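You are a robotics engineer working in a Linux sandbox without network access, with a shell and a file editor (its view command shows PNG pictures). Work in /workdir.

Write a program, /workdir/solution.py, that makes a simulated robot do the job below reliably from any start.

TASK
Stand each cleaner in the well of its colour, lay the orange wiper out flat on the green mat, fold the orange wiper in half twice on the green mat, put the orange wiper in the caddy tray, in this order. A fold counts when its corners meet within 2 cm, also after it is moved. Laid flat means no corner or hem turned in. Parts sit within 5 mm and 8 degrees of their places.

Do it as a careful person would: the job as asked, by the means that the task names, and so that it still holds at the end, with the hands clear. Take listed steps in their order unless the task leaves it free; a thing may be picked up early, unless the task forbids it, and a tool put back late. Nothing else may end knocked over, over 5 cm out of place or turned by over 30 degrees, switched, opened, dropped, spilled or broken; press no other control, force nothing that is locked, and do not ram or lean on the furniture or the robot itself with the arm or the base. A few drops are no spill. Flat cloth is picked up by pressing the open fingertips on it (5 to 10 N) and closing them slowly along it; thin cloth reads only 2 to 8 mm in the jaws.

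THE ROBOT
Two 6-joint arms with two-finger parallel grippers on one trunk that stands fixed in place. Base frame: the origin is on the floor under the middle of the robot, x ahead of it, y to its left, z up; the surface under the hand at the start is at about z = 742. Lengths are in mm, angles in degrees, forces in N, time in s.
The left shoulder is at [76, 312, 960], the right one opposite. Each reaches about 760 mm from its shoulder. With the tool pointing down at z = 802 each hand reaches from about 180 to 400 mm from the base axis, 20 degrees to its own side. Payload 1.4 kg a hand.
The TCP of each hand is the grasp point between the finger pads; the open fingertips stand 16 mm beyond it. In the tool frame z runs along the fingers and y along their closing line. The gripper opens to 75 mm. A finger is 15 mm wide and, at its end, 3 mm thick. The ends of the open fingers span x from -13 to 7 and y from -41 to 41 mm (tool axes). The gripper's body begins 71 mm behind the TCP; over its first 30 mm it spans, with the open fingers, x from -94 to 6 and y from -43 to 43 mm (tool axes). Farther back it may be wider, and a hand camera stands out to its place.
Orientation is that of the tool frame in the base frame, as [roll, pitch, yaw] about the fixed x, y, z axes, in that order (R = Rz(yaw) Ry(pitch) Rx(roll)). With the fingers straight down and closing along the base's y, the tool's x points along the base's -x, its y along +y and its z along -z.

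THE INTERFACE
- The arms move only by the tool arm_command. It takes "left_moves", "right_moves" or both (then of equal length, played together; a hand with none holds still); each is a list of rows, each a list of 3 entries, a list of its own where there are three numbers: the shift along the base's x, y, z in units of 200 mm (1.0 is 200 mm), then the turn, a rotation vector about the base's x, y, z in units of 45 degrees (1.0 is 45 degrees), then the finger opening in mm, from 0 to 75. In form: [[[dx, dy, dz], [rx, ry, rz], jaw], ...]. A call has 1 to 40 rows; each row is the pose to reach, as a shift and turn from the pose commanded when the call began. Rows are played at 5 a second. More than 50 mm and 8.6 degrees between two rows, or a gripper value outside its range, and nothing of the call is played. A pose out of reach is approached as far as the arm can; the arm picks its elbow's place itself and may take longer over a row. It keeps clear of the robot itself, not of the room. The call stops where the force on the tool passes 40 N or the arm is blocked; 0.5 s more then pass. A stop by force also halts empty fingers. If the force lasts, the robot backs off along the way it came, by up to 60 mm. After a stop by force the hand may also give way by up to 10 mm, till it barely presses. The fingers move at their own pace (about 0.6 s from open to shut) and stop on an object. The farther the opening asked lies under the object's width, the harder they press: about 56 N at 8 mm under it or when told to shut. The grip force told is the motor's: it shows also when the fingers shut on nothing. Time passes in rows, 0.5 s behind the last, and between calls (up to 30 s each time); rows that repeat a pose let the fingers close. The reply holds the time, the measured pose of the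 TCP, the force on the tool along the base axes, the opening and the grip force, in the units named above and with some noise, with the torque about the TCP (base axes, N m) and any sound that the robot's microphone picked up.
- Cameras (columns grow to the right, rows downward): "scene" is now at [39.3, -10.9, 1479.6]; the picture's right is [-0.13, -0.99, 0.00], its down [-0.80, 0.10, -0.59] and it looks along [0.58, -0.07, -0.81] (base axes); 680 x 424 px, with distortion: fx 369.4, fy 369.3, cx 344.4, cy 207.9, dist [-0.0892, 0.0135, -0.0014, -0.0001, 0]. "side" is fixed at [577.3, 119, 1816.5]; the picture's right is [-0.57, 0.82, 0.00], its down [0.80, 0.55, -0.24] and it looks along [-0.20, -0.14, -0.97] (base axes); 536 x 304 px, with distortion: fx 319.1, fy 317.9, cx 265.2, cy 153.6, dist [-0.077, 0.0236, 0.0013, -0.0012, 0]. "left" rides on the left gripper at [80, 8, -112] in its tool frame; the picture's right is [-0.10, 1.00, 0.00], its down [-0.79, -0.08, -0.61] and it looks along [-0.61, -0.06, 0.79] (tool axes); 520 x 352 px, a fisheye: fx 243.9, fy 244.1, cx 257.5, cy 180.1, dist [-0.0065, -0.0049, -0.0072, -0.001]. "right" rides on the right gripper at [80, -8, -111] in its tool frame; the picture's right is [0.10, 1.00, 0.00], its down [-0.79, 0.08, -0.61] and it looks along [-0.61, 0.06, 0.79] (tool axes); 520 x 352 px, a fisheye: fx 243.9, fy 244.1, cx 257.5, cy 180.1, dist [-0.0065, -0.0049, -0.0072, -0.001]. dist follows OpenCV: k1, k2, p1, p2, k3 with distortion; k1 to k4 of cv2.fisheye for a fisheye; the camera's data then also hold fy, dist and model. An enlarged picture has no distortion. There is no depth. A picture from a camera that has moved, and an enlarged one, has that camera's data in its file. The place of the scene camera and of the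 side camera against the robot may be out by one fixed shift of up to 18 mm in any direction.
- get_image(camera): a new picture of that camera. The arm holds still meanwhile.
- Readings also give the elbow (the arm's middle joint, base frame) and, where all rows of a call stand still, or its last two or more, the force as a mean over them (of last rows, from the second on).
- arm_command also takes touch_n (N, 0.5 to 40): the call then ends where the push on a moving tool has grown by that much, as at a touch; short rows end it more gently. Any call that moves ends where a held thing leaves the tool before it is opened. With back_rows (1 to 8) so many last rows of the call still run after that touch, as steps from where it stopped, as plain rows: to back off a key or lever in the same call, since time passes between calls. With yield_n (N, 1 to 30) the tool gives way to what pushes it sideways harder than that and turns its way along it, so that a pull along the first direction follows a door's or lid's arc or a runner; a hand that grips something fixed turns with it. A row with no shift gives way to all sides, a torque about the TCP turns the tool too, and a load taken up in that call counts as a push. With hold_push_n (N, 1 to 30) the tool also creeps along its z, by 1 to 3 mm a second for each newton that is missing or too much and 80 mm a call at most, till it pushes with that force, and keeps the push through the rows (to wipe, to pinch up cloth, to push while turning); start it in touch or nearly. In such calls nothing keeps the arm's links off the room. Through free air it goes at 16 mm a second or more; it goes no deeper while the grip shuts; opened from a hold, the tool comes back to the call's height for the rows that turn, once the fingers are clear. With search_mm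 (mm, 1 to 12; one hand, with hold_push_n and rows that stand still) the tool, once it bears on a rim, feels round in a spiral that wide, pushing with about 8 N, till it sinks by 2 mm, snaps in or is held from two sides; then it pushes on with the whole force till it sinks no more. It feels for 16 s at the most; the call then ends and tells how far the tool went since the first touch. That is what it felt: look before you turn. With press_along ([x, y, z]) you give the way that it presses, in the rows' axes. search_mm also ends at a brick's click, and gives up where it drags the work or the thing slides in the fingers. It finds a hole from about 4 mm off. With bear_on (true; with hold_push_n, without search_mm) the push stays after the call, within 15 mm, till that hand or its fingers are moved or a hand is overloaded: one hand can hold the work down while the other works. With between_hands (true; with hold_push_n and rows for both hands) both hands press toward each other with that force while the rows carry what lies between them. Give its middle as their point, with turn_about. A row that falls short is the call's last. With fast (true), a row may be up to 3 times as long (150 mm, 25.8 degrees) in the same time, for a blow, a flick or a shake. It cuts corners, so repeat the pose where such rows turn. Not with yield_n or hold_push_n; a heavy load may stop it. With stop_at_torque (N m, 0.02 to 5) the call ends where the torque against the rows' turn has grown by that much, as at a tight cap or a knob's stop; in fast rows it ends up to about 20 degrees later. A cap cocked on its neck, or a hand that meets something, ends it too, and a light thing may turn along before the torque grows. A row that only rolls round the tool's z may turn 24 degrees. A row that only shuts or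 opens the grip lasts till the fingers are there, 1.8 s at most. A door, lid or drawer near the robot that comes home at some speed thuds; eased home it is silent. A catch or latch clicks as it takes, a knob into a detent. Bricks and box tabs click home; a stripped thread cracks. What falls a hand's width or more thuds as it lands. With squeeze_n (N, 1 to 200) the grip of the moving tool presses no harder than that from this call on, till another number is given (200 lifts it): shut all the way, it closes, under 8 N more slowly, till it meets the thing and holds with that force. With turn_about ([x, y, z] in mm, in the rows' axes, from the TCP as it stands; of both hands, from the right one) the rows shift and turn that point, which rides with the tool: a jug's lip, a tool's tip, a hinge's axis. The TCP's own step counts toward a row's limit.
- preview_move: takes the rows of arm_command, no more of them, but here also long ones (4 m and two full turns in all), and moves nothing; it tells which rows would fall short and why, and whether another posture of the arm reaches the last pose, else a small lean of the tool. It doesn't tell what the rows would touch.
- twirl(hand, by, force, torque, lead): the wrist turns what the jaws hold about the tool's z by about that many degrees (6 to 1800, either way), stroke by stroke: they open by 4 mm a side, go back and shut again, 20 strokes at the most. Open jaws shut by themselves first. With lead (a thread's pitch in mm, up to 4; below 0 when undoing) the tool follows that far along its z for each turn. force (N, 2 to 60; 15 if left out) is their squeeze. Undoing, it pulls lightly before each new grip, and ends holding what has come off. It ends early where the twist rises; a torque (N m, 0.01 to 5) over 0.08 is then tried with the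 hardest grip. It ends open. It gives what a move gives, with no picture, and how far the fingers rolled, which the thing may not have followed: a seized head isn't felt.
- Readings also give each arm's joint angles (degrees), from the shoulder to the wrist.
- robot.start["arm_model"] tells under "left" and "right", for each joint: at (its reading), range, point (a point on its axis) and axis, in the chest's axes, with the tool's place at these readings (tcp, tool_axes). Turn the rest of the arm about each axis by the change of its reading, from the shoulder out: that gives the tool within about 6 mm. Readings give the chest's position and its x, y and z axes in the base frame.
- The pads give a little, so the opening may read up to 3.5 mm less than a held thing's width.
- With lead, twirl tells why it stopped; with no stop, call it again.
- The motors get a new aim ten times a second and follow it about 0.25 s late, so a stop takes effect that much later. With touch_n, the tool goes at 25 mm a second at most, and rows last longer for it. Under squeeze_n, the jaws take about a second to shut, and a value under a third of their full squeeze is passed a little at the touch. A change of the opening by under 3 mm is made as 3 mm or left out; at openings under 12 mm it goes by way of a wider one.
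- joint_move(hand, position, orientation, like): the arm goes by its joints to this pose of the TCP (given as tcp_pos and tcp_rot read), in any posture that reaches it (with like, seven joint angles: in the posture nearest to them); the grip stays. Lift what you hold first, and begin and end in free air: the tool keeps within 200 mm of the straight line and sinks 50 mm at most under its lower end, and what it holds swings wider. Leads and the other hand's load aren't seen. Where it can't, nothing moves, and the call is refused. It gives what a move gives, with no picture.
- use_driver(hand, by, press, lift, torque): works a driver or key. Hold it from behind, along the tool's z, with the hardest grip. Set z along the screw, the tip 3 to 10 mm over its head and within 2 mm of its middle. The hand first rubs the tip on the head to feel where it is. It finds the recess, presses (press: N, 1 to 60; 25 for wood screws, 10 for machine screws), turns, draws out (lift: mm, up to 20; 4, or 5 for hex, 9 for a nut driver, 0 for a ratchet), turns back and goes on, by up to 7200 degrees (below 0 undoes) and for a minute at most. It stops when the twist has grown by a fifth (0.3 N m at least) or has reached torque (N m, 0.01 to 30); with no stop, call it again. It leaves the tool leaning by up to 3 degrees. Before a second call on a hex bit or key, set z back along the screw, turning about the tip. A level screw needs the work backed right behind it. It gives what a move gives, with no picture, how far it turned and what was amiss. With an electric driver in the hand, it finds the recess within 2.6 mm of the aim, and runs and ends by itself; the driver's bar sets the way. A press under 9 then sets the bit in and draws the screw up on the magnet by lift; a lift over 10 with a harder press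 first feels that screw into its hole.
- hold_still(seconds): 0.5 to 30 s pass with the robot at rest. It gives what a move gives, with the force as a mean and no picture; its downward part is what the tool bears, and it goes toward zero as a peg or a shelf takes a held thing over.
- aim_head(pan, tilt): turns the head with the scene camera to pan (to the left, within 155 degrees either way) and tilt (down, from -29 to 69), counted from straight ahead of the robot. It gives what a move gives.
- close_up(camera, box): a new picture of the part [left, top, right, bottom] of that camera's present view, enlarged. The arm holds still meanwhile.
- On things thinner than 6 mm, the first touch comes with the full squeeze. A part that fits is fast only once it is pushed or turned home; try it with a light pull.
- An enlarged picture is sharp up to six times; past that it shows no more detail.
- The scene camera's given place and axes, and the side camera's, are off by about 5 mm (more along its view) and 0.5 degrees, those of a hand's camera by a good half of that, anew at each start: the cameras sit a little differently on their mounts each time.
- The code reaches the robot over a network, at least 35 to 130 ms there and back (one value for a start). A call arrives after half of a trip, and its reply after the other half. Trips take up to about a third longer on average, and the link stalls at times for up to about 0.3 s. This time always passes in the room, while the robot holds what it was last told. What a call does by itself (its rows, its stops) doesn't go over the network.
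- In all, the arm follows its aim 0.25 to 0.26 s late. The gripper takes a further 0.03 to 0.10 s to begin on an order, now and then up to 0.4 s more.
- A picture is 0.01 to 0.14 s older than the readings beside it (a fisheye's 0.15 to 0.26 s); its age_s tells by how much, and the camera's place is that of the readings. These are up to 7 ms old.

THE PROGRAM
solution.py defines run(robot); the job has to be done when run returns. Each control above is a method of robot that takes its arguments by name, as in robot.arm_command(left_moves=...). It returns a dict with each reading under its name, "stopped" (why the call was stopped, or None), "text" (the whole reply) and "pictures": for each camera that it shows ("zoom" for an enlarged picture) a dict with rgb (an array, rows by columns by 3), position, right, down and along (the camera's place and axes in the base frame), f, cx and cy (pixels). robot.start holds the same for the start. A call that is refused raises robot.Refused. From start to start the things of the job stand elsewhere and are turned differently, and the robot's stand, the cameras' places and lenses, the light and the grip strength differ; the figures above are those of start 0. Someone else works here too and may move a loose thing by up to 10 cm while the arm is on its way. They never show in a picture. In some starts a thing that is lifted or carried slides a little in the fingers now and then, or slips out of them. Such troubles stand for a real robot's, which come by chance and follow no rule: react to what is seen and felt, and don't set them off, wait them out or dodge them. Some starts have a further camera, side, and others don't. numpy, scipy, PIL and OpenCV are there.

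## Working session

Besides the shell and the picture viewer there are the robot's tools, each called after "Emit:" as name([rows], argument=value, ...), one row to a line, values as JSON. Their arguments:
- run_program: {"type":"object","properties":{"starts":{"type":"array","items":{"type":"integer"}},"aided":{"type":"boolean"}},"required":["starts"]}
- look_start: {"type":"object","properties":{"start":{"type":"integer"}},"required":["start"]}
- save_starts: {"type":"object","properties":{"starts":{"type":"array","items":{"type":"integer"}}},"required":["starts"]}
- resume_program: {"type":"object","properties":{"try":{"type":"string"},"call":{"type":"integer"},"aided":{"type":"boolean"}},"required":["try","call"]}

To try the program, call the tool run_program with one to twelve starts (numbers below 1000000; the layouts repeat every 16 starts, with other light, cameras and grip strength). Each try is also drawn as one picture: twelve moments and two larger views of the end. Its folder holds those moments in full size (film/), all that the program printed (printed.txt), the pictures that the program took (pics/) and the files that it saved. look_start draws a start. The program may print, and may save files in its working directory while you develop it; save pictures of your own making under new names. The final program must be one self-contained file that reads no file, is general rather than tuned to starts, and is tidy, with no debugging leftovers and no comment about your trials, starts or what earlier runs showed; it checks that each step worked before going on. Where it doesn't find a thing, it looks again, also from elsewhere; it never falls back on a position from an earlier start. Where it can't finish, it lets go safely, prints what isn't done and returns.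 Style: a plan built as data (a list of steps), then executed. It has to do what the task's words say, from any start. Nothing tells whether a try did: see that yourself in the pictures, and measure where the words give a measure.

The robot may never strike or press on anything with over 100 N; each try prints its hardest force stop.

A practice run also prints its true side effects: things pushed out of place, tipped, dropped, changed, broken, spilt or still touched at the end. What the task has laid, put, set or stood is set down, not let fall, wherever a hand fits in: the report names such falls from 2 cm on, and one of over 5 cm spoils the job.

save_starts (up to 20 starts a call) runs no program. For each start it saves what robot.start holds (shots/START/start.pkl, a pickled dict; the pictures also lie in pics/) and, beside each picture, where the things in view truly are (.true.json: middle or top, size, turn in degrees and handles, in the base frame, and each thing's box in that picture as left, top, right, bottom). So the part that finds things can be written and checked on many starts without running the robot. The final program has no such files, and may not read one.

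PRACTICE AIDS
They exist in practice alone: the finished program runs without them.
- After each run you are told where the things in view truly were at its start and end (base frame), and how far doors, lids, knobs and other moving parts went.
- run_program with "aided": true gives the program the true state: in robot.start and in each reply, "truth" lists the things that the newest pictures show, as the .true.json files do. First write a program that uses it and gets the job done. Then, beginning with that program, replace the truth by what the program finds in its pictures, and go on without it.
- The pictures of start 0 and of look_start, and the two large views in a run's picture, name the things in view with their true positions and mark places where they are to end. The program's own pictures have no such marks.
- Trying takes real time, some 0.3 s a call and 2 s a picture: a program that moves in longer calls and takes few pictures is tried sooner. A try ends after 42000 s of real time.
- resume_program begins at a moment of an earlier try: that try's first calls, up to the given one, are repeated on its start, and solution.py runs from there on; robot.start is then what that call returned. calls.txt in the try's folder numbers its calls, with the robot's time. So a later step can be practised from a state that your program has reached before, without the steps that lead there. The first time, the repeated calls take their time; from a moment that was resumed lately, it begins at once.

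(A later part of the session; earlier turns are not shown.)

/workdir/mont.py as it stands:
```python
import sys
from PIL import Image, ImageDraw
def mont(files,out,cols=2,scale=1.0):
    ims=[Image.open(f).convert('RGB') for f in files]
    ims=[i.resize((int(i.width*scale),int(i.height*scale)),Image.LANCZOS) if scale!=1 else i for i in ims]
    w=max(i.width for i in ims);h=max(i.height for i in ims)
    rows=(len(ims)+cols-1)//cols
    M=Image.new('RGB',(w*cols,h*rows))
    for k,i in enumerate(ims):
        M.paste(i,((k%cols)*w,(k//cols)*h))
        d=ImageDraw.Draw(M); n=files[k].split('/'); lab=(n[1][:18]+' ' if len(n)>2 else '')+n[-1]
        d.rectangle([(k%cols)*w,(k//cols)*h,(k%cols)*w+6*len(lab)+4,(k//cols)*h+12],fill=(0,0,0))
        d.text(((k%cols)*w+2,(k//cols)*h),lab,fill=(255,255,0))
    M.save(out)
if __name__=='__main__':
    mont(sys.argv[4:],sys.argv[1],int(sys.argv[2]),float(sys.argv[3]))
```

Emit:
run_program(starts=[256,257,258,259,260,261,262,263,264,265,266,267])

```text
start 256: the program ran to its end; ended at 641 s after 360 calls; force stops 0; side effects: none; picture: runs/137_start256/film.png
truly, at the start (base frame, mm): contact cleaner can middle [615.0, 213.0, 802.0], turned 18.0 degrees; alcohol bottle middle [652.0, 84.0, 790.0], turned 108.0 degrees; swab tube middle [548.0, 140.0, 785.0], turned -62.0 degrees; grease pen middle [538.0, 192.0, 795.0], turned -80.0 degrees; orange wiper middle [439.0, -210.0, 762.0], its own corners [[526.0, -153.0, 743.0], [497.0, -240.0, 743.0], [386.0, -220.0, 743.0], [422.0, -129.0, 752.0]], 26% lying open; green mat top [410.0, -145.0, 742.0], turned 90.0 degrees; caddy tray top [344.0, 180.0, 744.0], turned 90.0 degrees; blue lead middle [344.0, 483.0, 743.0]; black lead middle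 [344.0, 381.0, 743.0]; brown lead middle [344.0, 585.0, 743.0]; blue plug middle [472.0, 459.0, 746.0], turned -90.0 degrees; blue plug middle [472.0, 507.0, 746.0], turned -90.0 degrees; black plug middle [472.0, 405.0, 746.0], turned -90.0 degrees; brown plug middle [472.0, 561.0, 746.0], turned -90.0 degrees; black plug middle [472.0, 357.0, 746.0], turned -90.0 degrees; brown plug middle [472.0, 609.0, 746.0], turned -90.0 degrees
truly, at the end (base frame, mm): contact cleaner can middle [474.0, 248.0, 807.0], turned -43.0 degrees; alcohol bottle middle [474.0, 195.0, 795.0], turned 70.0 degrees; swab tube middle [473.0, 146.0, 790.0], turned -133.0 degrees; grease pen middle [473.0, 107.0, 800.0], turned -58.0 degrees; orange wiper middle [352.0, 175.0, 748.0], its own corners [[419.0, 100.0, 745.0], [415.0, 105.0, 756.0], [415.0, 96.0, 750.0], [417.0, 101.0, 747.0]], 26% lying open; green mat top [410.0, -145.0, 742.0], turned 90.0 degrees; caddy tray top [344.0, 180.0, 744.0], turned 90.0 degrees; blue lead middle [344.0, 483.0, 743.0]; brown lead middle [344.0, 585.0, 743.0]; black lead middle [344.0, 381.0, 743.0]; blue plug middle [472.0, 507.0, 746.0], turned -90.0 degrees; blue plug middle [472.0, 459.0, 746.0], turned -90.0 degrees; blue work t-shirt middle [424.0, -666.0, 786.0], its own corners (two of the hem, then the upper outer ends) [[522.0, -709.0, 742.0], [490.0, -690.0, 741.0], [520.0, -626.0, 770.0], [520.0, -641.0, 744.0]], the middle of its top edge [365.0, -645.0, 819.0], 12% lying open; brown plug middle [472.0, 561.0, 746.0], turned -90.0 degrees; black plug middle [472.0, 405.0, 746.0], turned -90.0 degrees; brown plug middle [472.0, 609.0, 746.0], turned -90.0 degrees

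start 257: the program ran to its end; ended at 763 s after 412 calls; force stops 0; side effects: none; picture: runs/137_start257/film.png
truly, at the start (base frame, mm): contact cleaner can middle [619.0, -45.0, 802.0], turned 47.0 degrees; alcohol bottle middle [634.0, 82.0, 790.0], turned 151.0 degrees; swab tube middle [627.0, -135.0, 785.0], turned 178.0 degrees; grease pen middle [486.0, 128.0, 795.0], turned -60.0 degrees; orange wiper middle [339.0, -208.0, 759.0], its own corners [[448.0, -200.0, 746.0], [380.0, -253.0, 743.0], [254.0, -195.0, 745.0], [343.0, -118.0, 757.0]], 27% lying open; green mat top [360.0, -245.0, 742.0], turned 90.0 degrees; caddy tray top [294.0, 80.0, 744.0], turned 90.0 degrees; blue lead middle [294.0, 383.0, 743.0]; brown lead middle [294.0, 485.0, 743.0]; blue plug middle [422.0, 407.0, 746.0], turned -90.0 degrees; brown plug middle [422.0, 461.0, 746.0], turned -90.0 degrees; blue plug middle [422.0, 359.0, 746.0], turned -90.0 degrees; black lead middle [294.0, 281.0, 743.0]; brown plug middle [422.0, 509.0, 746.0], turned -90.0 degrees; black plug middle [422.0, 305.0, 746.0], turned -90.0 degrees; black plug middle [422.0, 257.0, 746.0], turned -90.0 degrees
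truly, at the end (base frame, mm): contact cleaner can middle [425.0, 147.0, 807.0], turned 9.0 degrees; alcohol bottle middle [425.0, 93.0, 795.0], turned 160.0 degrees; swab tube middle [424.0, 48.0, 790.0], turned -113.0 degrees; grease pen middle [424.0, 6.0, 800.0], turned -160.0 degrees; orange wiper middle [309.0, 71.0, 748.0], its own corners [[378.0, 1.0, 745.0], [370.0, 3.0, 761.0], [377.0, -3.0, 749.0], [377.0, 0.0, 746.0]], 26% lying open; green mat top [360.0, -245.0, 742.0], turned 90.0 degrees; caddy tray top [295.0, 80.0, 744.0], turned 90.0 degrees; brown lead middle [294.0, 485.0, 743.0]; blue lead middle [294.0, 383.0, 743.0]; brown plug middle [422.0, 509.0, 746.0], turned -90.0 degrees; brown plug middle [422.0, 461.0, 746.0], turned -90.0 degrees; blue plug middle [422.0, 407.0, 746.0], turned -90.0 degrees; blue plug middle [422.0, 359.0, 746.0], turned -90.0 degrees; black lead middle [294.0, 281.0, 743.0]; black plug middle [422.0, 305.0, 746.0], turned -90.0 degrees; black plug middle [422.0, 257.0, 746.0], turned -90.0 degrees

start 258: the program ran to its end; ended at 3165 s after 1436 calls; force stops 0; side effects: none; picture: runs/137_start258/film.png
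truly, at the start (base frame, mm): contact cleaner can middle [621.0, 71.0, 802.0], turned 49.0 degrees; alcohol bottle middle [662.0, -186.0, 790.0], turned -121.0 degrees; swab tube middle [610.0, -21.0, 785.0], turned -82.0 degrees; grease pen middle [540.0, 108.0, 795.0], turned -113.0 degrees; orange wiper middle [430.0, -224.0, 759.0], its own corners [[546.0, -219.0, 745.0], [480.0, -278.0, 743.0], [341.0, -205.0, 744.0], [394.0, -110.0, 752.0]], 30% lying open; green mat top [410.0, -245.0, 742.0], turned 90.0 degrees; caddy tray top [344.0, 80.0, 744.0], turned 90.0 degrees; blue lead middle [344.0, 383.0, 743.0]; brown lead middle [344.0, 485.0, 743.0]; black lead middle [344.0, 281.0, 743.0]; blue plug middle [472.0, 407.0, 746.0], turned -90.0 degrees; brown plug middle [472.0, 461.0, 746.0], turned -90.0 degrees; blue plug middle [472.0, 359.0, 746.0], turned -90.0 degrees; brown plug middle [472.0, 509.0, 746.0], turned -90.0 degrees; black plug middle [472.0, 305.0, 746.0], turned -90.0 degrees; black plug middle [472.0, 257.0, 746.0], turned -90.0 degrees
truly, at the end (base frame, mm): contact cleaner can middle [475.0, 145.0, 807.0], turned 46.0 degrees; alcohol bottle middle [475.0, 92.0, 795.0], turned -94.0 degrees; swab tube middle [475.0, 45.0, 790.0], turned -36.0 degrees; grease pen middle [476.0, 5.0, 800.0], turned -44.0 degrees; orange wiper middle [352.0, 84.0, 749.0], its own corners [[417.0, 5.0, 751.0], [421.0, 14.0, 747.0], [423.0, 14.0, 745.0], [399.0, 12.0, 755.0]], 26% lying open; green mat top [410.0, -245.0, 742.0], turned 90.0 degrees; caddy tray top [346.0, 76.0, 744.0], turned 90.0 degrees; brown lead middle [344.0, 485.0, 743.0]; blue lead middle [344.0, 383.0, 743.0]; brown plug middle [472.0, 509.0, 746.0], turned -90.0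 degrees; brown plug middle [472.0, 461.0, 746.0], turned -90.0 degrees; blue plug middle [472.0, 407.0, 746.0], turned -90.0 degrees; blue plug middle [472.0, 359.0, 746.0], turned -90.0 degrees; black lead middle [344.0, 281.0, 743.0]; black plug middle [472.0, 305.0, 746.0], turned -90.0 degrees; blue work t-shirt middle [424.0, -766.0, 786.0], its own corners (two of the hem, then the upper outer ends) [[522.0, -809.0, 742.0], [490.0, -790.0, 741.0], [520.0, -726.0, 770.0], [520.0, -741.0, 744.0]], the middle of its top edge [365.0, -745.0, 819.0], 12% lying open
Trouble: a move ended early: stopped in row 6 (left hand): the held thing left the tool; the commanded pose is now the measured one.
Trouble: the fingers have missed the middle of the wiper.
Trouble: the fingers have missed the middle of the wiper.
Trouble: the fingers have missed the middle of the wiper.
Trouble: the wiper lies where the hands have no room.

start 259: the program ran to its end; ended at 585 s after 332 calls; force stops 0; side effects: none; picture: runs/137_start259/film.png
truly, at the start (base frame, mm): contact cleaner can middle [503.0, 42.0, 802.0], turned 78.0 degrees; alcohol bottle middle [603.0, 73.0, 790.0], turned 135.0 degrees; swab tube middle [517.0, 160.0, 785.0], turned -176.0 degrees; grease pen middle [502.0, 112.0, 795.0], turned -76.0 degrees; orange wiper middle [415.0, -214.0, 759.0], its own corners [[509.0, -150.0, 743.0], [478.0, -241.0, 743.0], [357.0, -245.0, 743.0], [383.0, -133.0, 766.0]], 29% lying open; green mat top [360.0, -195.0, 742.0], turned 90.0 degrees; caddy tray top [294.0, 130.0, 744.0], turned 90.0 degrees; blue lead middle [294.0, 433.0, 743.0]; brown lead middle [294.0, 535.0, 743.0]; black lead middle [294.0, 331.0, 743.0]; blue plug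 middle [422.0, 457.0, 746.0], turned -90.0 degrees; blue plug middle [422.0, 409.0, 746.0], turned -90.0 degrees; brown plug middle [422.0, 511.0, 746.0], turned -90.0 degrees; black plug middle [422.0, 355.0, 746.0], turned -90.0 degrees; brown plug middle [422.0, 559.0, 746.0], turned -90.0 degrees; black plug middle [422.0, 307.0, 746.0], turned -90.0 degrees
truly, at the end (base frame, mm): contact cleaner can middle [423.0, 198.0, 807.0], turned 18.0 degrees; alcohol bottle middle [423.0, 144.0, 795.0], turned 75.0 degrees; swab tube middle [423.0, 98.0, 790.0], turned -95.0 degrees; grease pen middle [424.0, 56.0, 800.0], turned -166.0 degrees; orange wiper middle [307.0, 126.0, 748.0], its own corners [[371.0, 49.0, 745.0], [370.0, 49.0, 747.0], [366.0, 42.0, 749.0], [359.0, 47.0, 751.0]], 26% lying open; green mat top [360.0, -195.0, 742.0], turned 90.0 degrees; caddy tray top [294.0, 130.0, 744.0], turned 90.0 degrees; brown lead middle [294.0, 535.0, 743.0]; blue lead middle [294.0, 433.0, 743.0]; brown plug middle [422.0, 511.0, 746.0], turned -90.0 degrees; blue plug middle [422.0, 457.0, 746.0], turned -90.0 degrees; brown plug middle [422.0, 559.0, 746.0], turned -90.0 degrees; blue plug middle [422.0, 409.0, 746.0], turned -90.0 degrees; black lead middle [294.0, 331.0, 743.0]; black plug middle [422.0, 355.0, 746.0], turned -90.0 degrees; black plug middle [422.0, 307.0, 746.0], turned -90.0 degrees

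start 260: the program ran to its end; ended at 1032 s after 536 calls; force stops 0; side effects: none; picture: runs/137_start260/film.png
truly, at the start (base frame, mm): contact cleaner can middle [597.0, 49.0, 802.0], turned 171.0 degrees; alcohol bottle middle [563.0, 124.0, 790.0], turned -55.0 degrees; swab tube middle [652.0, 206.0, 785.0], turned 133.0 degrees; grease pen middle [546.0, 230.0, 795.0], turned -71.0 degrees; orange wiper middle [374.0, -259.0, 764.0], its own corners [[440.0, -171.0, 743.0], [433.0, -275.0, 743.0], [349.0, -303.0, 743.0], [384.0, -199.0, 774.0]], 25% lying open; green mat top [360.0, -195.0, 742.0], turned 90.0 degrees; caddy tray top [294.0, 130.0, 744.0], turned 90.0 degrees; blue lead middle [294.0, 433.0, 743.0]; brown lead middle [294.0, 535.0, 743.0]; black lead middle [294.0, 331.0, 743.0]; blue plug middle [422.0, 457.0, 746.0], turned -90.0 degrees; blue plug middle [422.0, 409.0, 746.0], turned -90.0 degrees; brown plug middle [422.0, 511.0, 746.0], turned -90.0 degrees; black plug middle [422.0, 355.0, 746.0], turned -90.0 degrees; brown plug middle [422.0, 559.0, 746.0], turned -90.0 degrees; black plug middle [422.0, 307.0, 746.0], turned -90.0 degrees
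truly, at the end (base frame, mm): contact cleaner can middle [423.0, 197.0, 807.0], turned 120.0 degrees; alcohol bottle middle [424.0, 143.0, 795.0], turned -86.0 degrees; swab tube middle [423.0, 96.0, 790.0], turned 63.0 degrees; grease pen middle [422.0, 57.0, 800.0], turned -91.0 degrees; orange wiper middle [308.0, 126.0, 748.0], its own corners [[368.0, 46.0, 749.0], [370.0, 48.0, 747.0], [369.0, 50.0, 745.0], [352.0, 61.0, 750.0]], 26% lying open; green mat top [360.0, -195.0, 742.0], turned 90.0 degrees; caddy tray top [294.0, 130.0, 744.0], turned 90.0 degrees; brown lead middle [294.0, 535.0, 743.0]; blue lead middle [294.0, 433.0, 743.0]; brown plug middle [422.0, 511.0, 746.0], turned -90.0 degrees; blue plug middle [422.0, 457.0, 746.0], turned -90.0 degrees; brown plug middle [422.0, 559.0, 746.0], turned -90.0 degrees; blue plug middle [422.0, 409.0, 746.0], turned -90.0 degrees; black lead middle [294.0, 331.0, 743.0]; black plug middle [422.0, 355.0, 746.0], turned -90.0 degrees; blue work t-shirt middle [374.0, -716.0, 786.0], its own corners (two of the hem, then the upper outer ends) [[473.0, -759.0, 742.0], [440.0, -740.0, 741.0], [471.0, -676.0, 770.0], [470.0, -691.0, 744.0]], the middle of its top edge [315.0, -695.0, 819.0], 12% lying open
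Trouble: the fingers have missed the wiper.
Trouble: the fingers have missed the wiper.
Trouble: the fingers have missed the wiper.
Trouble: the fingers have missed the wiper.

start 261: the program ran to its end; ended at 618 s after 353 calls; force stops 0; side effects: none; picture: runs/137_start261/film.png
truly, at the start (base frame, mm): contact cleaner can middle [640.0, 17.0, 802.0], turned 154.0 degrees; alcohol bottle middle [683.0, 239.0, 790.0], turned -113.0 degrees; swab tube middle [545.0, 164.0, 785.0], turned 22.0 degrees; grease pen middle [657.0, 170.0, 795.0], turned -68.0 degrees; orange wiper middle [361.0, -152.0, 758.0], its own corners [[442.0, -71.0, 743.0], [426.0, -159.0, 743.0], [303.0, -197.0, 743.0], [318.0, -79.0, 757.0]], 27% lying open; green mat top [410.0, -145.0, 742.0], turned 90.0 degrees; caddy tray top [344.0, 180.0, 744.0], turned 90.0 degrees; blue lead middle [344.0, 483.0, 743.0]; black lead middle [344.0, 381.0, 743.0]; brown lead middle [344.0, 585.0, 743.0]; blue plug middle [472.0, 459.0, 746.0], turned -90.0 degrees; blue plug middle [472.0, 507.0, 746.0], turned -90.0 degrees; black plug middle [472.0, 405.0, 746.0], turned -90.0 degrees; brown plug middle [472.0, 561.0, 746.0], turned -90.0 degrees; black plug middle [472.0, 357.0, 746.0], turned -90.0 degrees; brown plug middle [472.0, 609.0, 746.0], turned -90.0 degrees
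truly, at the end (base frame, mm): contact cleaner can middle [473.0, 247.0, 807.0], turned 101.0 degrees; alcohol bottle middle [474.0, 193.0, 795.0], turned -179.0 degrees; swab tube middle [474.0, 147.0, 790.0], turned -7.0 degrees; grease pen middle [474.0, 107.0, 800.0], turned -88.0 degrees; orange wiper middle [358.0, 170.0, 748.0], its own corners [[430.0, 100.0, 751.0], [424.0, 101.0, 753.0], [427.0, 100.0, 755.0], [430.0, 102.0, 745.0]], 26% lying open; green mat top [410.0, -145.0, 742.0], turned 90.0 degrees; caddy tray top [344.0, 180.0, 744.0], turned 90.0 degrees; blue lead middle [344.0, 483.0, 743.0]; brown lead middle [344.0, 585.0, 743.0]; black lead middle [344.0, 381.0, 743.0]; blue plug middle [472.0, 507.0, 746.0], turned -90.0 degrees; blue plug middle [472.0, 459.0, 746.0], turned -90.0 degrees; blue work t-shirt middle [424.0, -666.0, 786.0], its own corners (two of the hem, then the upper outer ends) [[522.0, -709.0, 742.0], [490.0, -690.0, 741.0], [520.0, -626.0, 770.0], [520.0, -641.0, 744.0]], the middle of its top edge [365.0, -645.0, 819.0], 12% lying open; brown plug middle [472.0, 561.0, 746.0], turned -90.0 degrees; black plug middle [472.0, 405.0, 746.0], turned -90.0 degrees; brown plug middle [472.0, 609.0, 746.0], turned -90.0 degrees

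start 262: the program ran to its end; ended at 1075 s after 539 calls; force stops 0; side effects: none; picture: runs/137_start262/film.png
truly, at the start (base frame, mm): contact cleaner can middle [587.0, 210.0, 802.0], turned 2.0 degrees; alcohol bottle middle [613.0, 109.0, 790.0], turned 24.0 degrees; swab tube middle [500.0, 162.0, 785.0], turned -124.0 degrees; grease pen middle [533.0, 257.0, 795.0], turned -83.0 degrees; orange wiper middle [363.0, -131.0, 758.0], its own corners [[467.0, -79.0, 747.0], [430.0, -154.0, 743.0], [305.0, -154.0, 743.0], [248.0, -85.0, 743.0]], 30% lying open; green mat top [360.0, -145.0, 742.0], turned 90.0 degrees; caddy tray top [294.0, 180.0, 744.0], turned 90.0 degrees; cleaning caddy middle [325.0, 180.0, 759.0], turned -90.0 degrees; black plug middle [422.0, 357.0, 746.0], turned -90.0 degrees; black lead middle [294.0, 381.0, 743.0]; black plug middle [422.0, 405.0, 746.0], turned -90.0 degrees; blue plug middle [422.0, 459.0, 746.0], turned -90.0 degrees; blue lead middle [294.0, 483.0, 743.0]; blue plug middle [422.0, 507.0, 746.0], turned -90.0 degrees; brown plug middle [422.0, 561.0, 746.0], turned -90.0 degrees
truly, at the end (base frame, mm): contact cleaner can middle [424.0, 248.0, 807.0], turned -68.0 degrees; alcohol bottle middle [424.0, 194.0, 795.0], turned -26.0 degrees; swab tube middle [424.0, 147.0, 790.0], turned -13.0 degrees; grease pen middle [422.0, 107.0, 800.0], turned -74.0 degrees; orange wiper middle [293.0, 174.0, 749.0], its own corners [[360.0, 95.0, 754.0], [356.0, 100.0, 754.0], [354.0, 106.0, 745.0], [349.0, 94.0, 748.0]], 26% lying open; green mat top [360.0, -145.0, 742.0], turned 90.0 degrees; caddy tray top [294.0, 180.0, 744.0], turned 90.0 degrees; blue lead middle [294.0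, 483.0, 743.0]; brown lead middle [294.0, 585.0, 743.0]; black lead middle [294.0, 381.0, 743.0]; blue plug middle [422.0, 507.0, 746.0], turned -90.0 degrees; blue plug middle [422.0, 459.0, 746.0], turned -90.0 degrees; brown plug middle [422.0, 561.0, 746.0], turned -90.0 degrees; black plug middle [422.0, 405.0, 746.0], turned -90.0 degrees; blue work t-shirt middle [374.0, -666.0, 786.0], its own corners (two of the hem, then the upper outer ends) [[473.0, -709.0, 742.0], [440.0, -690.0, 741.0], [471.0, -626.0, 770.0], [470.0, -641.0, 744.0]], the middle of its top edge [315.0, -645.0, 819.0], 12% lying open; brown plug middle [422.0, 609.0, 746.0], turned -90.0 degrees

start 263: the program ran to its end; ended at 2942 s after 1494 calls; force stops 0; side effects: none; picture: runs/137_start263/film.png
truly, at the start (base frame, mm): contact cleaner can middle [645.0, 68.0, 802.0], turned -102.0 degrees; alcohol bottle middle [666.0, 194.0, 790.0], turned 33.0 degrees; swab tube middle [633.0, 260.0, 785.0], turned -95.0 degrees; grease pen middle [547.0, 226.0, 795.0], turned -104.0 degrees; orange wiper middle [417.0, -175.0, 760.0], its own corners [[520.0, -158.0, 743.0], [464.0, -223.0, 743.0], [378.0, -210.0, 743.0], [403.0, -65.0, 752.0]], 25% lying open; green mat top [410.0, -145.0, 742.0], turned 90.0 degrees; caddy tray top [344.0, 180.0, 744.0], turned 90.0 degrees; blue lead middle [344.0, 483.0, 743.0]; black lead middle [344.0, 381.0, 743.0]; brown lead middle [344.0, 585.0, 743.0]; blue plug middle [472.0, 459.0, 746.0], turned -90.0 degrees; blue plug middle [472.0, 507.0, 746.0], turned -90.0 degrees; black plug middle [472.0, 405.0, 746.0], turned -90.0 degrees; brown plug middle [472.0, 561.0, 746.0], turned -90.0 degrees; black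 plug middle [472.0, 357.0, 746.0], turned -90.0 degrees; brown plug middle [472.0, 609.0, 746.0], turned -90.0 degrees
truly, at the end (base frame, mm): contact cleaner can middle [474.0, 248.0, 807.0], turned -141.0 degrees; alcohol bottle middle [474.0, 194.0, 795.0], turned -36.0 degrees; swab tube middle [473.0, 148.0, 790.0], turned -166.0 degrees; grease pen middle [473.0, 108.0, 800.0], turned -114.0 degrees; orange wiper middle [391.0, -108.0, 745.0], its own corners [[493.0, -248.0, 747.0], [511.0, 20.0, 743.0], [238.0, 31.0, 743.0], [269.0, -252.0, 743.0]], 89% lying open; green mat top [410.0, -145.0, 742.0], turned 90.0 degrees; caddy tray top [344.0, 180.0, 744.0], turned 90.0 degrees; blue lead middle [344.0, 483.0, 743.0]; black lead middle [344.0, 381.0, 743.0]; brown lead middle [344.0, 585.0, 743.0]; blue plug middle [472.0, 459.0, 746.0], turned -90.0 degrees; blue plug middle [472.0, 507.0, 746.0], turned -90.0 degrees; blue work t-shirt middle [424.0, -666.0, 786.0], its own corners (two of the hem, then the upper outer ends) [[523.0, -709.0, 742.0], [490.0, -690.0, 741.0], [521.0, -626.0, 770.0], [520.0, -640.0, 744.0]], the middle of its top edge [365.0, -645.0, 819.0], 12% lying open; black plug middle [472.0, 405.0, 746.0], turned -90.0 degrees; brown plug middle [472.0, 561.0, 746.0], turned -90.0 degrees; black plug middle [472.0, 357.0, 746.0], turned -90.0 degrees
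Trouble: the fingers have missed the wiper.
Trouble: a move ended early: the left hand fell short.
Not done: lay the wiper out flat on the mat.
Not done: fold the wiper in half.
Not done: fold the wiper in half again.
Not done: put the wiper in the tray.
Not done: press the wiper's corners together.

start 264: the program ran to its end; ended at 556 s after 327 calls; force stops 0; side effects: none; picture: runs/137_start264/film.png
truly, at the start (base frame, mm): contact cleaner can middle [688.0, 130.0, 802.0], turned 134.0 degrees; alcohol bottle middle [607.0, 212.0, 790.0], turned -26.0 degrees; swab tube middle [502.0, 162.0, 785.0], turned -116.0 degrees; grease pen middle [617.0, 310.0, 795.0], turned -88.0 degrees; orange wiper middle [334.0, -63.0, 764.0], its own corners [[382.0, 26.0, 750.0], [389.0, -71.0, 743.0], [308.0, -124.0, 743.0], [319.0, 15.0, 789.0]], 21% lying open; green mat top [360.0, -95.0, 742.0], turned 90.0 degrees; caddy tray top [294.0, 230.0, 744.0], turned 90.0 degrees; cleaning caddy middle [325.0, 230.0, 759.0], turned -90.0 degrees; black plug middle [422.0, 407.0, 746.0], turned -90.0 degrees; black lead middle [294.0, 431.0, 743.0]; black plug middle [422.0, 455.0, 746.0], turned -90.0 degrees; blue plug middle [422.0, 509.0, 746.0], turned -90.0 degrees; blue lead middle [294.0, 533.0, 743.0]; blue plug middle [422.0, 557.0, 746.0], turned -90.0 degrees
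truly, at the end (base frame, mm): contact cleaner can middle [423.0, 297.0, 807.0], turned 75.0 degrees; alcohol bottle middle [423.0, 243.0, 795.0], turned -96.0 degrees; swab tube middle [424.0, 197.0, 790.0], turned -116.0 degrees; grease pen middle [424.0, 157.0, 800.0], turned -107.0 degrees; orange wiper middle [312.0, 222.0, 748.0], its own corners [[390.0, 160.0, 752.0], [387.0, 160.0, 745.0], [390.0, 159.0, 756.0], [387.0, 160.0, 753.0]], 26% lying open; green mat top [360.0, -95.0, 742.0], turned 90.0 degrees; caddy tray top [294.0, 230.0, 744.0], turned 90.0 degrees; black lead middle [294.0, 431.0, 743.0]; blue lead middle [294.0, 533.0, 743.0]; blue work t-shirt middle [374.0, -616.0, 786.0], its own corners (two of the hem, then the upper outer ends) [[472.0, -659.0, 742.0], [440.0, -640.0, 741.0], [471.0, -576.0, 770.0], [470.0, -591.0, 744.0]], the middle of its top edge [315.0, -595.0, 819.0], 12% lying open; black plug middle [422.0, 455.0, 746.0], turned -90.0 degrees; blue plug middle [422.0, 509.0, 746.0], turned -90.0 degrees; black plug middle [422.0, 407.0, 746.0], turned -90.0 degrees; blue plug middle [422.0, 557.0, 746.0], turned -90.0 degrees; brown lead middle [294.0, 635.0, 743.0]; brown plug middle [422.0, 611.0, 746.0], turned -90.0 degrees

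start 265: the program ran to its end; ended at 678 s after 372 calls; force stops 0; side effects: none; picture: runs/137_start265/film.png
truly, at the start (base frame, mm): contact cleaner can middle [624.0, 85.0, 802.0], turned 12.0 degrees; alcohol bottle middle [555.0, 56.0, 790.0], turned 8.0 degrees; swab tube middle [574.0, 169.0, 785.0], turned -34.0 degrees; grease pen middle [667.0, 160.0, 795.0], turned -120.0 degrees; orange wiper middle [423.0, -177.0, 762.0], its own corners [[484.0, -102.0, 751.0], [480.0, -197.0, 743.0], [365.0, -209.0, 743.0], [421.0, -99.0, 752.0]], 22% lying open; green mat top [410.0, -195.0, 742.0], turned 90.0 degrees; caddy tray top [344.0, 130.0, 744.0], turned 90.0 degrees; cleaning caddy middle [375.0, 130.0, 759.0], turned -90.0 degrees; black lead middle [344.0, 331.0, 743.0]; black plug middle [472.0, 307.0, 746.0], turned -90.0 degrees; black plug middle [472.0, 355.0, 746.0], turned -90.0 degrees; blue lead middle [344.0, 433.0, 743.0]; blue plug middle [472.0, 409.0, 746.0], turned -90.0 degrees; blue plug middle [472.0, 457.0, 746.0], turned -90.0 degrees; brown lead middle [344.0, 535.0, 743.0]
truly, at the end (base frame, mm): contact cleaner can middle [474.0, 197.0, 807.0], turned -7.0 degrees; alcohol bottle middle [473.0, 145.0, 795.0], turned -99.0 degrees; swab tube middle [473.0, 98.0, 790.0], turned -94.0 degrees; grease pen middle [474.0, 57.0, 800.0], turned -121.0 degrees; orange wiper middle [356.0, 121.0, 748.0], its own corners [[435.0, 60.0, 748.0], [411.0, 49.0, 748.0], [438.0, 59.0, 750.0], [435.0, 60.0, 745.0]], 26% lying open; green mat top [410.0, -195.0, 742.0], turned 90.0 degrees; caddy tray top [344.0, 130.0, 744.0], turned 90.0 degrees; brown lead middle [344.0, 535.0, 743.0]; blue lead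 middle [344.0, 433.0, 743.0]; black lead middle [344.0, 331.0, 743.0]; brown plug middle [472.0, 511.0, 746.0], turned -90.0 degrees; blue plug middle [472.0, 457.0, 746.0], turned -90.0 degrees; brown plug middle [472.0, 559.0, 746.0], turned -90.0 degrees; blue plug middle [472.0, 409.0, 746.0], turned -90.0 degrees; black plug middle [472.0, 355.0, 746.0], turned -90.0 degrees; blue work t-shirt middle [424.0, -716.0, 786.0], its own corners (two of the hem, then the upper outer ends) [[523.0, -759.0, 742.0], [490.0, -740.0, 741.0], [521.0, -676.0, 770.0], [520.0, -690.0, 744.0]], the middle of its top edge [365.0, -695.0, 819.0], 12% lying open

start 266: the program ran to its end; ended at 850 s after 457 calls; force stops 0; side effects: none; picture: runs/137_start266/film.png
truly, at the start (base frame, mm): contact cleaner can middle [686.0, -32.0, 802.0], turned 31.0 degrees; alcohol bottle middle [717.0, 133.0, 790.0], turned -144.0 degrees; swab tube middle [542.0, 122.0, 785.0], turned -55.0 degrees; grease pen middle [527.0, 226.0, 795.0], turned -98.0 degrees; orange wiper middle [358.0, -252.0, 759.0], its own corners [[478.0, -240.0, 743.0], [410.0, -305.0, 743.0], [278.0, -251.0, 743.0], [297.0, -155.0, 743.0]], 29% lying open; green mat top [360.0, -195.0, 742.0], turned 90.0 degrees; caddy tray top [294.0, 130.0, 744.0], turned 90.0 degrees; blue lead middle [294.0, 433.0, 743.0]; brown lead middle [294.0, 535.0, 743.0]; black lead middle [294.0, 331.0, 743.0]; blue plug middle [422.0, 457.0, 746.0], turned -90.0 degrees; blue plug middle [422.0, 409.0, 746.0], turned -90.0 degrees; brown plug middle [422.0, 511.0, 746.0], turned -90.0 degrees; black plug middle [422.0, 355.0, 746.0], turned -90.0 degrees; brown plug middle [422.0, 559.0, 746.0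], turned -90.0 degrees; black plug middle [422.0, 307.0, 746.0], turned -90.0 degrees
truly, at the end (base frame, mm): contact cleaner can middle [425.0, 195.0, 807.0], turned -17.0 degrees; alcohol bottle middle [425.0, 141.0, 795.0], turned 146.0 degrees; swab tube middle [424.0, 94.0, 790.0], turned -126.0 degrees; grease pen middle [422.0, 55.0, 800.0], turned -118.0 degrees; orange wiper middle [302.0, 125.0, 749.0], its own corners [[375.0, 55.0, 748.0], [375.0, 59.0, 746.0], [373.0, 59.0, 745.0], [374.0, 66.0, 754.0]], 26% lying open; green mat top [360.0, -195.0, 742.0], turned 90.0 degrees; caddy tray top [295.0, 129.0, 744.0], turned 89.0 degrees; brown lead middle [294.0, 535.0, 743.0]; blue lead middle [294.0, 433.0, 743.0]; brown plug middle [422.0, 511.0, 746.0], turned -90.0 degrees; blue plug middle [422.0, 457.0, 746.0], turned -90.0 degrees; brown plug middle [422.0, 559.0, 746.0], turned -90.0 degrees; blue plug middle [422.0, 409.0, 746.0], turned -90.0 degrees; black lead middle [294.0, 331.0, 743.0]; black plug middle [422.0, 355.0, 746.0], turned -90.0 degrees; blue work t-shirt middle [374.0, -716.0, 786.0], its own corners (two of the hem, then the upper outer ends) [[472.0, -759.0, 742.0], [440.0, -740.0, 741.0], [470.0, -676.0, 770.0], [470.0, -691.0, 744.0]], the middle of its top edge [315.0, -695.0, 819.0], 12% lying open
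Trouble: a move ended early: stopped in row 4 (left hand): the held thing left the tool; the commanded pose is now the measured one.
Trouble: the fingers have missed the wiper.

start 267: the program ran to its end; ended at 525 s after 386 calls; force stops 0; side effects: none; picture: runs/137_start267/film.png
truly, at the start (base frame, mm): contact cleaner can middle [611.0, 264.0, 802.0], turned -97.0 degrees; alcohol bottle middle [505.0, 226.0, 790.0], turned -3.0 degrees; swab tube middle [613.0, 140.0, 785.0], turned 56.0 degrees; grease pen middle [596.0, 347.0, 795.0], turned -112.0 degrees; orange wiper middle [417.0, -51.0, 760.0], its own corners [[508.0, -3.0, 756.0], [471.0, -87.0, 743.0], [354.0, -55.0, 743.0], [382.0, 34.0, 744.0]], 23% lying open; green mat top [360.0, -45.0, 742.0], turned 90.0 degrees; caddy tray top [294.0, 280.0, 744.0], turned 90.0 degrees; cleaning caddy middle [325.0, 280.0, 759.0], turned -90.0 degrees; black lead middle [294.0, 481.0, 743.0]; black plug middle [422.0, 457.0, 746.0], turned -90.0 degrees; black plug middle [422.0, 505.0, 746.0], turned -90.0 degrees; blue plug middle [422.0, 559.0, 746.0], turned -90.0 degrees; blue lead middle [294.0, 583.0, 743.0]; blue plug middle [422.0, 607.0, 746.0], turned -90.0 degrees
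truly, at the end (base frame, mm): contact cleaner can middle [424.0, 348.0, 807.0], turned -177.0 degrees; alcohol bottle middle [423.0, 293.0, 795.0], turned -82.0 degrees; swab tube middle [423.0, 248.0, 790.0], turned -25.0 degrees; grease pen middle [424.0, 206.0, 800.0], turned -123.0 degrees; orange wiper middle [250.0, 297.0, 753.0], its own corners [[246.0, 200.0, 747.0], [247.0, 202.0, 745.0], [238.0, 197.0, 751.0], [238.0, 201.0, 749.0]], 24% lying open; green mat top [360.0, -45.0, 742.0], turned 90.0 degrees; caddy tray top [294.0, 280.0, 744.0], turned 90.0 degrees; blue work t-shirt middle [374.0, -566.0, 786.0], its own corners (two of the hem, then the upper outer ends) [[472.0, -609.0, 742.0], [440.0, -590.0, 741.0], [470.0, -526.0, 770.0], [470.0, -541.0, 744.0]], the middle of its top edge [315.0, -545.0, 819.0], 12% lying open; black lead middle [294.0, 481.0, 743.0]; blue lead middle [294.0, 583.0, 743.0]; black plug middle [422.0, 505.0, 746.0], turned -90.0 degrees; black plug middle [422.0, 457.0, 746.0], turned -90.0 degrees; blue plug middle [422.0, 559.0, 746.0], turned -90.0 degrees; blue plug middle [422.0, 607.0, 746.0], turned -90.0 degrees; brown lead middle [294.0, 685.0, 743.0]; brown plug middle [422.0, 661.0, 746.0], turned -90.0 degrees
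Trouble: the wiper lies where the hands have no room.
Trouble: the wiper lies where the hands have no room.
Trouble: the wiper lies where the hands have no room.
Trouble: the wiper lies where the hands have no room.
Trouble: the wiper lies where the hands have no room.
Trouble: the wiper lies where the hands have no room.
Trouble: the wiper lies where the hands have no room.
Trouble: the wiper lies where the hands have no room.
Trouble: the wiper lies where the hands have no room.
Trouble: the wiper lies where the hands have no room.
Trouble: the wiper lies where the hands have no room.
Trouble: the wiper lies where the hands have no room.
Trouble: the wiper lies where the hands have no room.
Trouble: the wiper lies where the hands have no room.
Trouble: the wiper lies where the hands have no room.
Trouble: the wiper lies where the hands have no room.
Trouble: the wiper lies where the hands have no room.
Trouble: the wiper lies where the hands have no room.
Trouble: the wiper lies where the hands have no room.
Trouble: the wiper lies where the hands have no room.
Trouble: the wiper lies where the hands have no room.
Trouble: the wiper lies where the hands have no room.
Trouble: the wiper lies where the hands have no room.
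Not done: lay the wiper out flat on the mat.
Not done: fold the wiper in half.
Not done: fold the wiper in half again.
Not done: put the wiper in the tray.
Not done: press the wiper's corners together.
```

```bash
cd /workdir; python mont.py v/m.png 5 0.56 $(ls runs/137_start265/pics/*.png | sort -V | tail -13 | sed -n '1,4p;6,8p;11,13p') $(ls runs/137_start260/pics/*.png | sort -V | tail -13 | sed -n '1,4p;6,8p;11,13p'); ls runs/137_start267/pics/*.png | sort -V | grep -n right | tail -3
```

```text
22:runs/137_start267/pics/041_right.png
67:runs/137_start267/pics/266_right.png
75:runs/137_start267/pics/324_right.png
```

View /workdir/v/m.png

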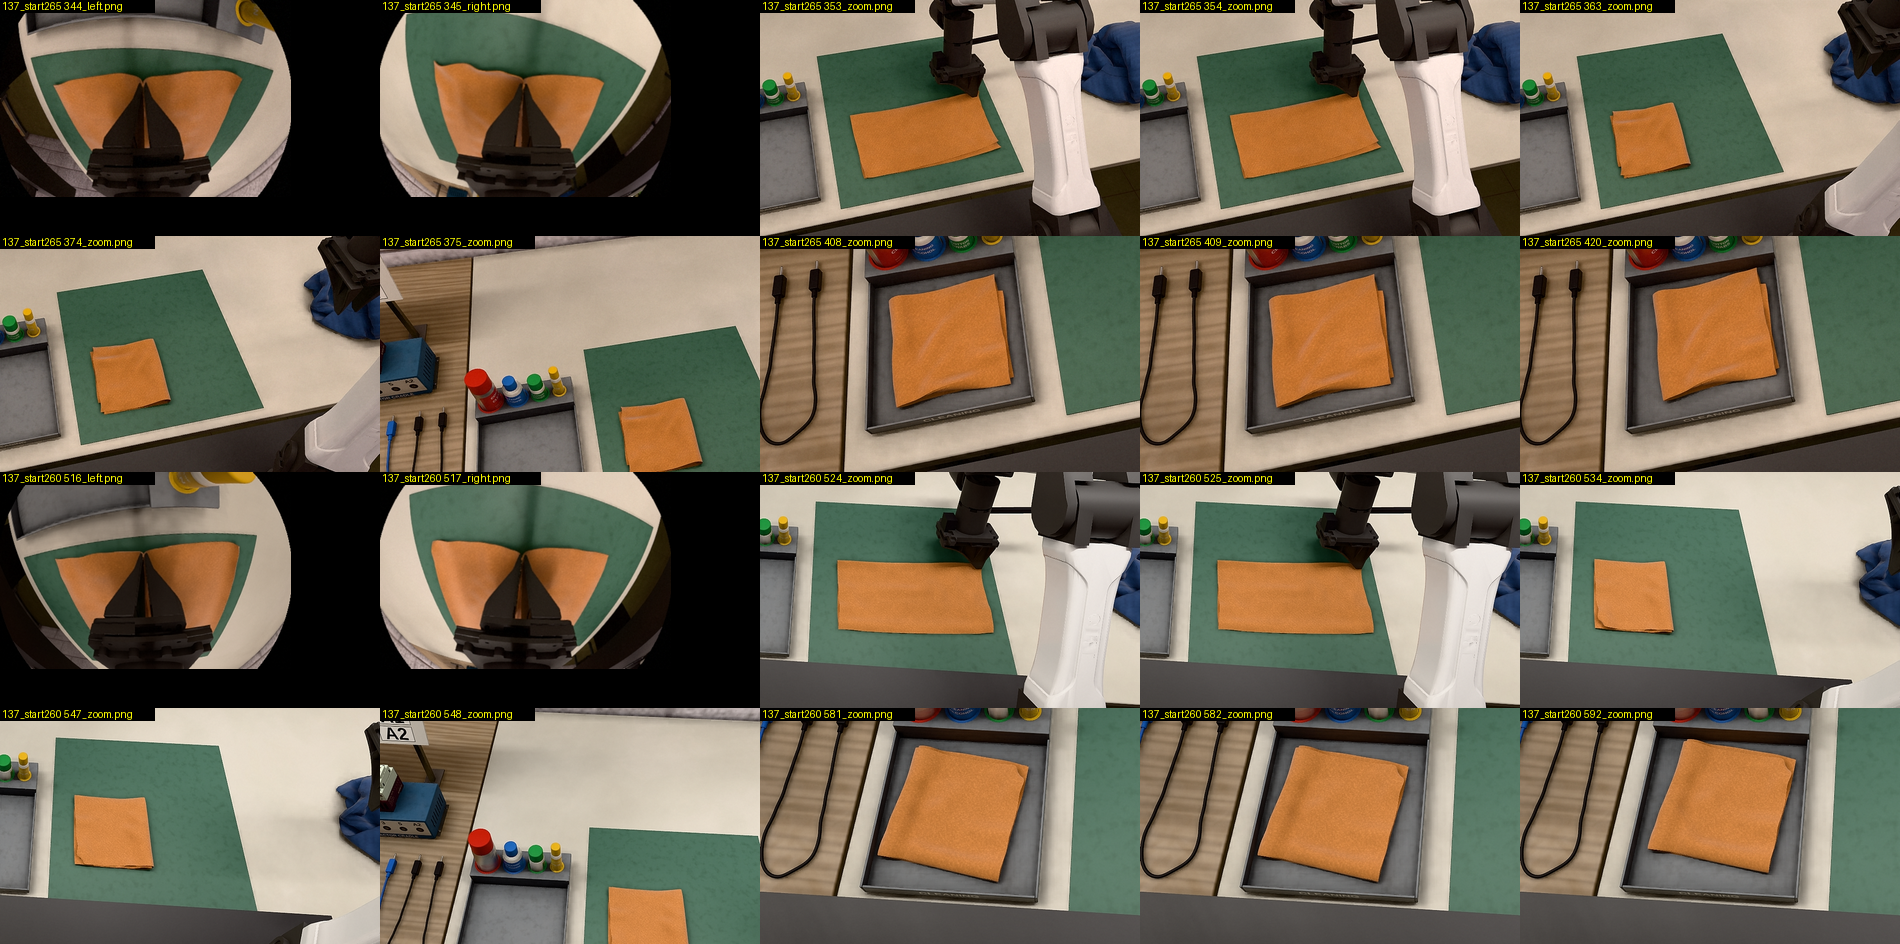

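```bash
cd /workdir && python mont.py v/m.png 5 0.56 $(ls runs/137_start258/pics/*.png | sort -V | tail -14 | sed -n '1,4p;6,8p;11,12p;14p') $(ls runs/137_start267/pics/*.png | sort -V | sed -n '65p;68p;71,72p;74,78p')
```

```text
(no output)
```

View /workdir/v/m.png

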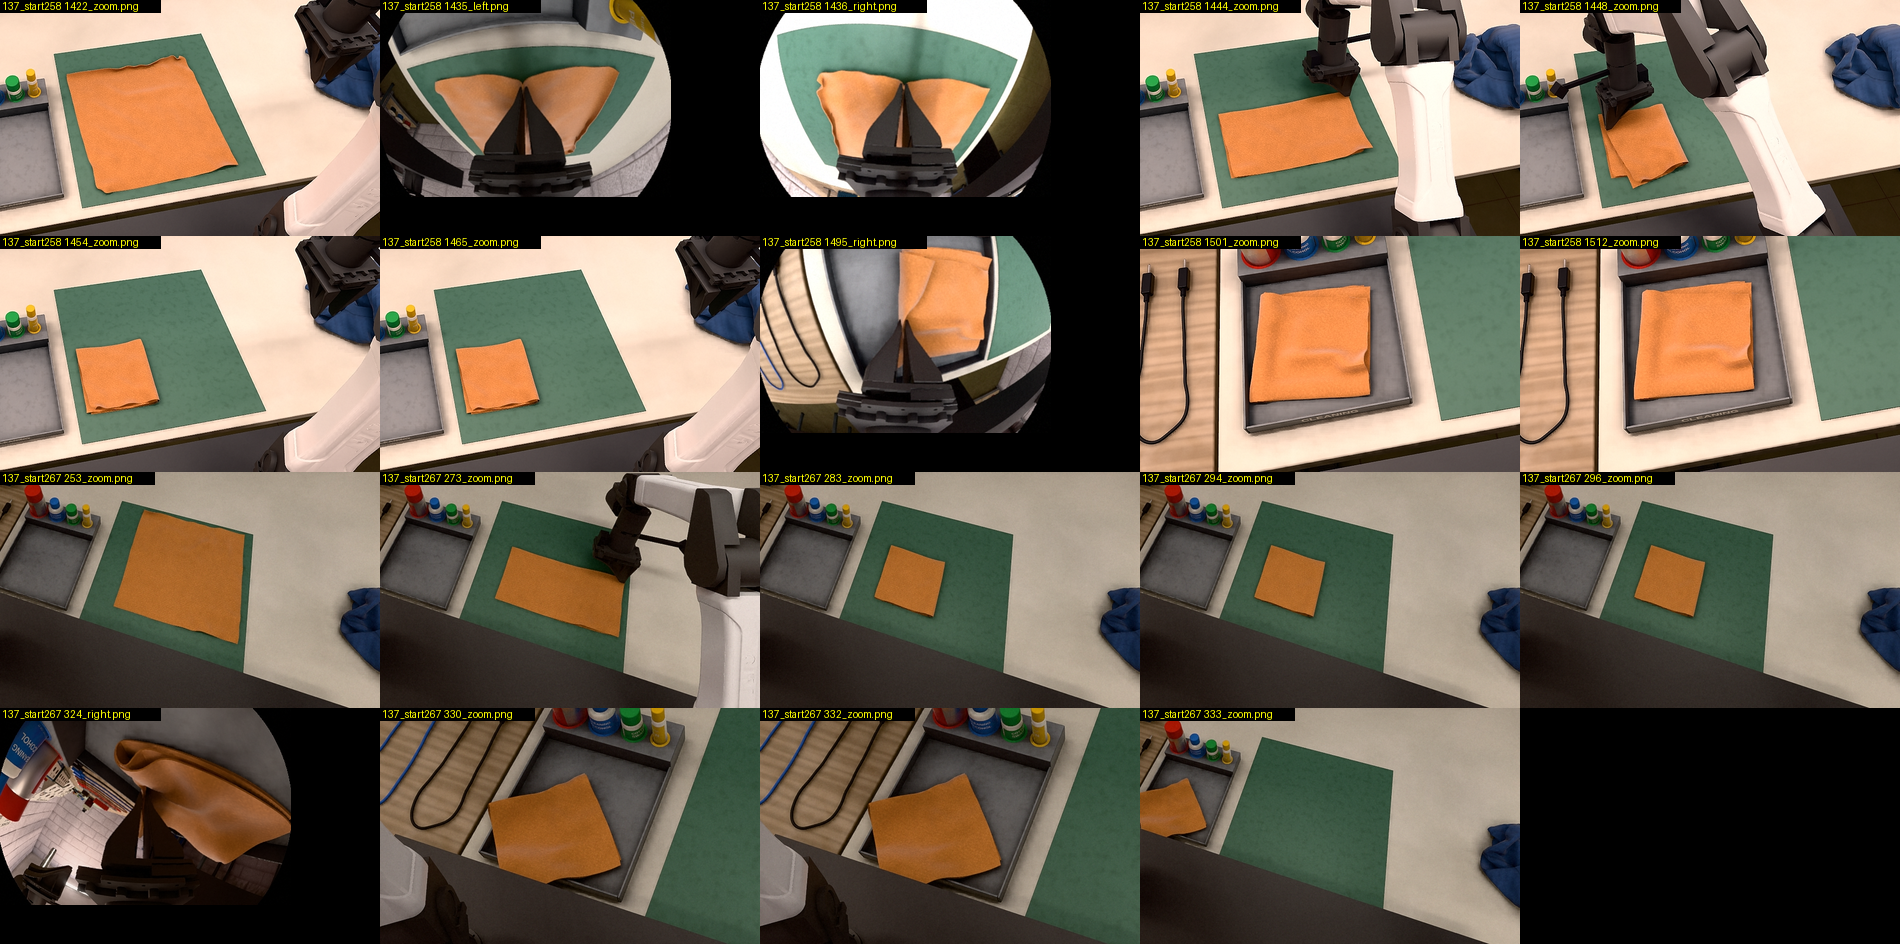

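Emit:
save_starts(starts=[256,257,258,259,260,261,262,263,264,265,266,267])

```text
shots/256: start.pkl, pics/000_scene.true.json, pics/000_right.true.json, pics/000_left.true.json, pics/000_side.true.json
shots/257: start.pkl, pics/000_scene.true.json, pics/000_right.true.json, pics/000_left.true.json, pics/000_side.true.json
shots/258: start.pkl, pics/000_scene.true.json, pics/000_right.true.json, pics/000_left.true.json, pics/000_side.true.json
shots/259: start.pkl, pics/000_scene.true.json, pics/000_right.true.json, pics/000_left.true.json, pics/000_side.true.json
shots/260: start.pkl, pics/000_scene.true.json, pics/000_right.true.json, pics/000_left.true.json, pics/000_side.true.json
shots/261: start.pkl, pics/000_scene.true.json, pics/000_right.true.json, pics/000_left.true.json, pics/000_side.true.json
shots/262: start.pkl, pics/000_scene.true.json, pics/000_right.true.json, pics/000_left.true.json, pics/000_side.true.json
shots/263: start.pkl, pics/000_scene.true.json, pics/000_right.true.json, pics/000_left.true.json, pics/000_side.true.json
shots/264: start.pkl, pics/000_scene.true.json, pics/000_right.true.json, pics/000_left.true.json, pics/000_side.true.json
shots/265: start.pkl, pics/000_scene.true.json, pics/000_right.true.json, pics/000_left.true.json, pics/000_side.true.json
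shots/266: start.pkl, pics/000_scene.true.json, pics/000_right.true.json, pics/000_left.true.json, pics/000_side.true.json
shots/267: start.pkl, pics/000_scene.true.json, pics/000_right.true.json, pics/000_left.true.json, pics/000_side.true.json
```

Emit:
save_starts(starts=[244,245,246,248,250,251,252,253])

```text
shots/244: start.pkl, pics/000_scene.true.json, pics/000_right.true.json, pics/000_left.true.json, pics/000_side.true.json
shots/245: start.pkl, pics/000_scene.true.json, pics/000_right.true.json, pics/000_left.true.json, pics/000_side.true.json
shots/246: start.pkl, pics/000_scene.true.json, pics/000_right.true.json, pics/000_left.true.json, pics/000_side.true.json
shots/248: start.pkl, pics/000_scene.true.json, pics/000_right.true.json, pics/000_left.true.json, pics/000_side.true.json
shots/250: start.pkl, pics/000_scene.true.json, pics/000_right.true.json, pics/000_left.true.json, pics/000_side.true.json
shots/251: start.pkl, pics/000_scene.true.json, pics/000_right.true.json, pics/000_left.true.json, pics/000_side.true.json
shots/252: start.pkl, pics/000_scene.true.json, pics/000_right.true.json, pics/000_left.true.json, pics/000_side.true.json
shots/253: start.pkl, pics/000_scene.true.json, pics/000_right.true.json, pics/000_left.true.json, pics/000_side.true.json
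```

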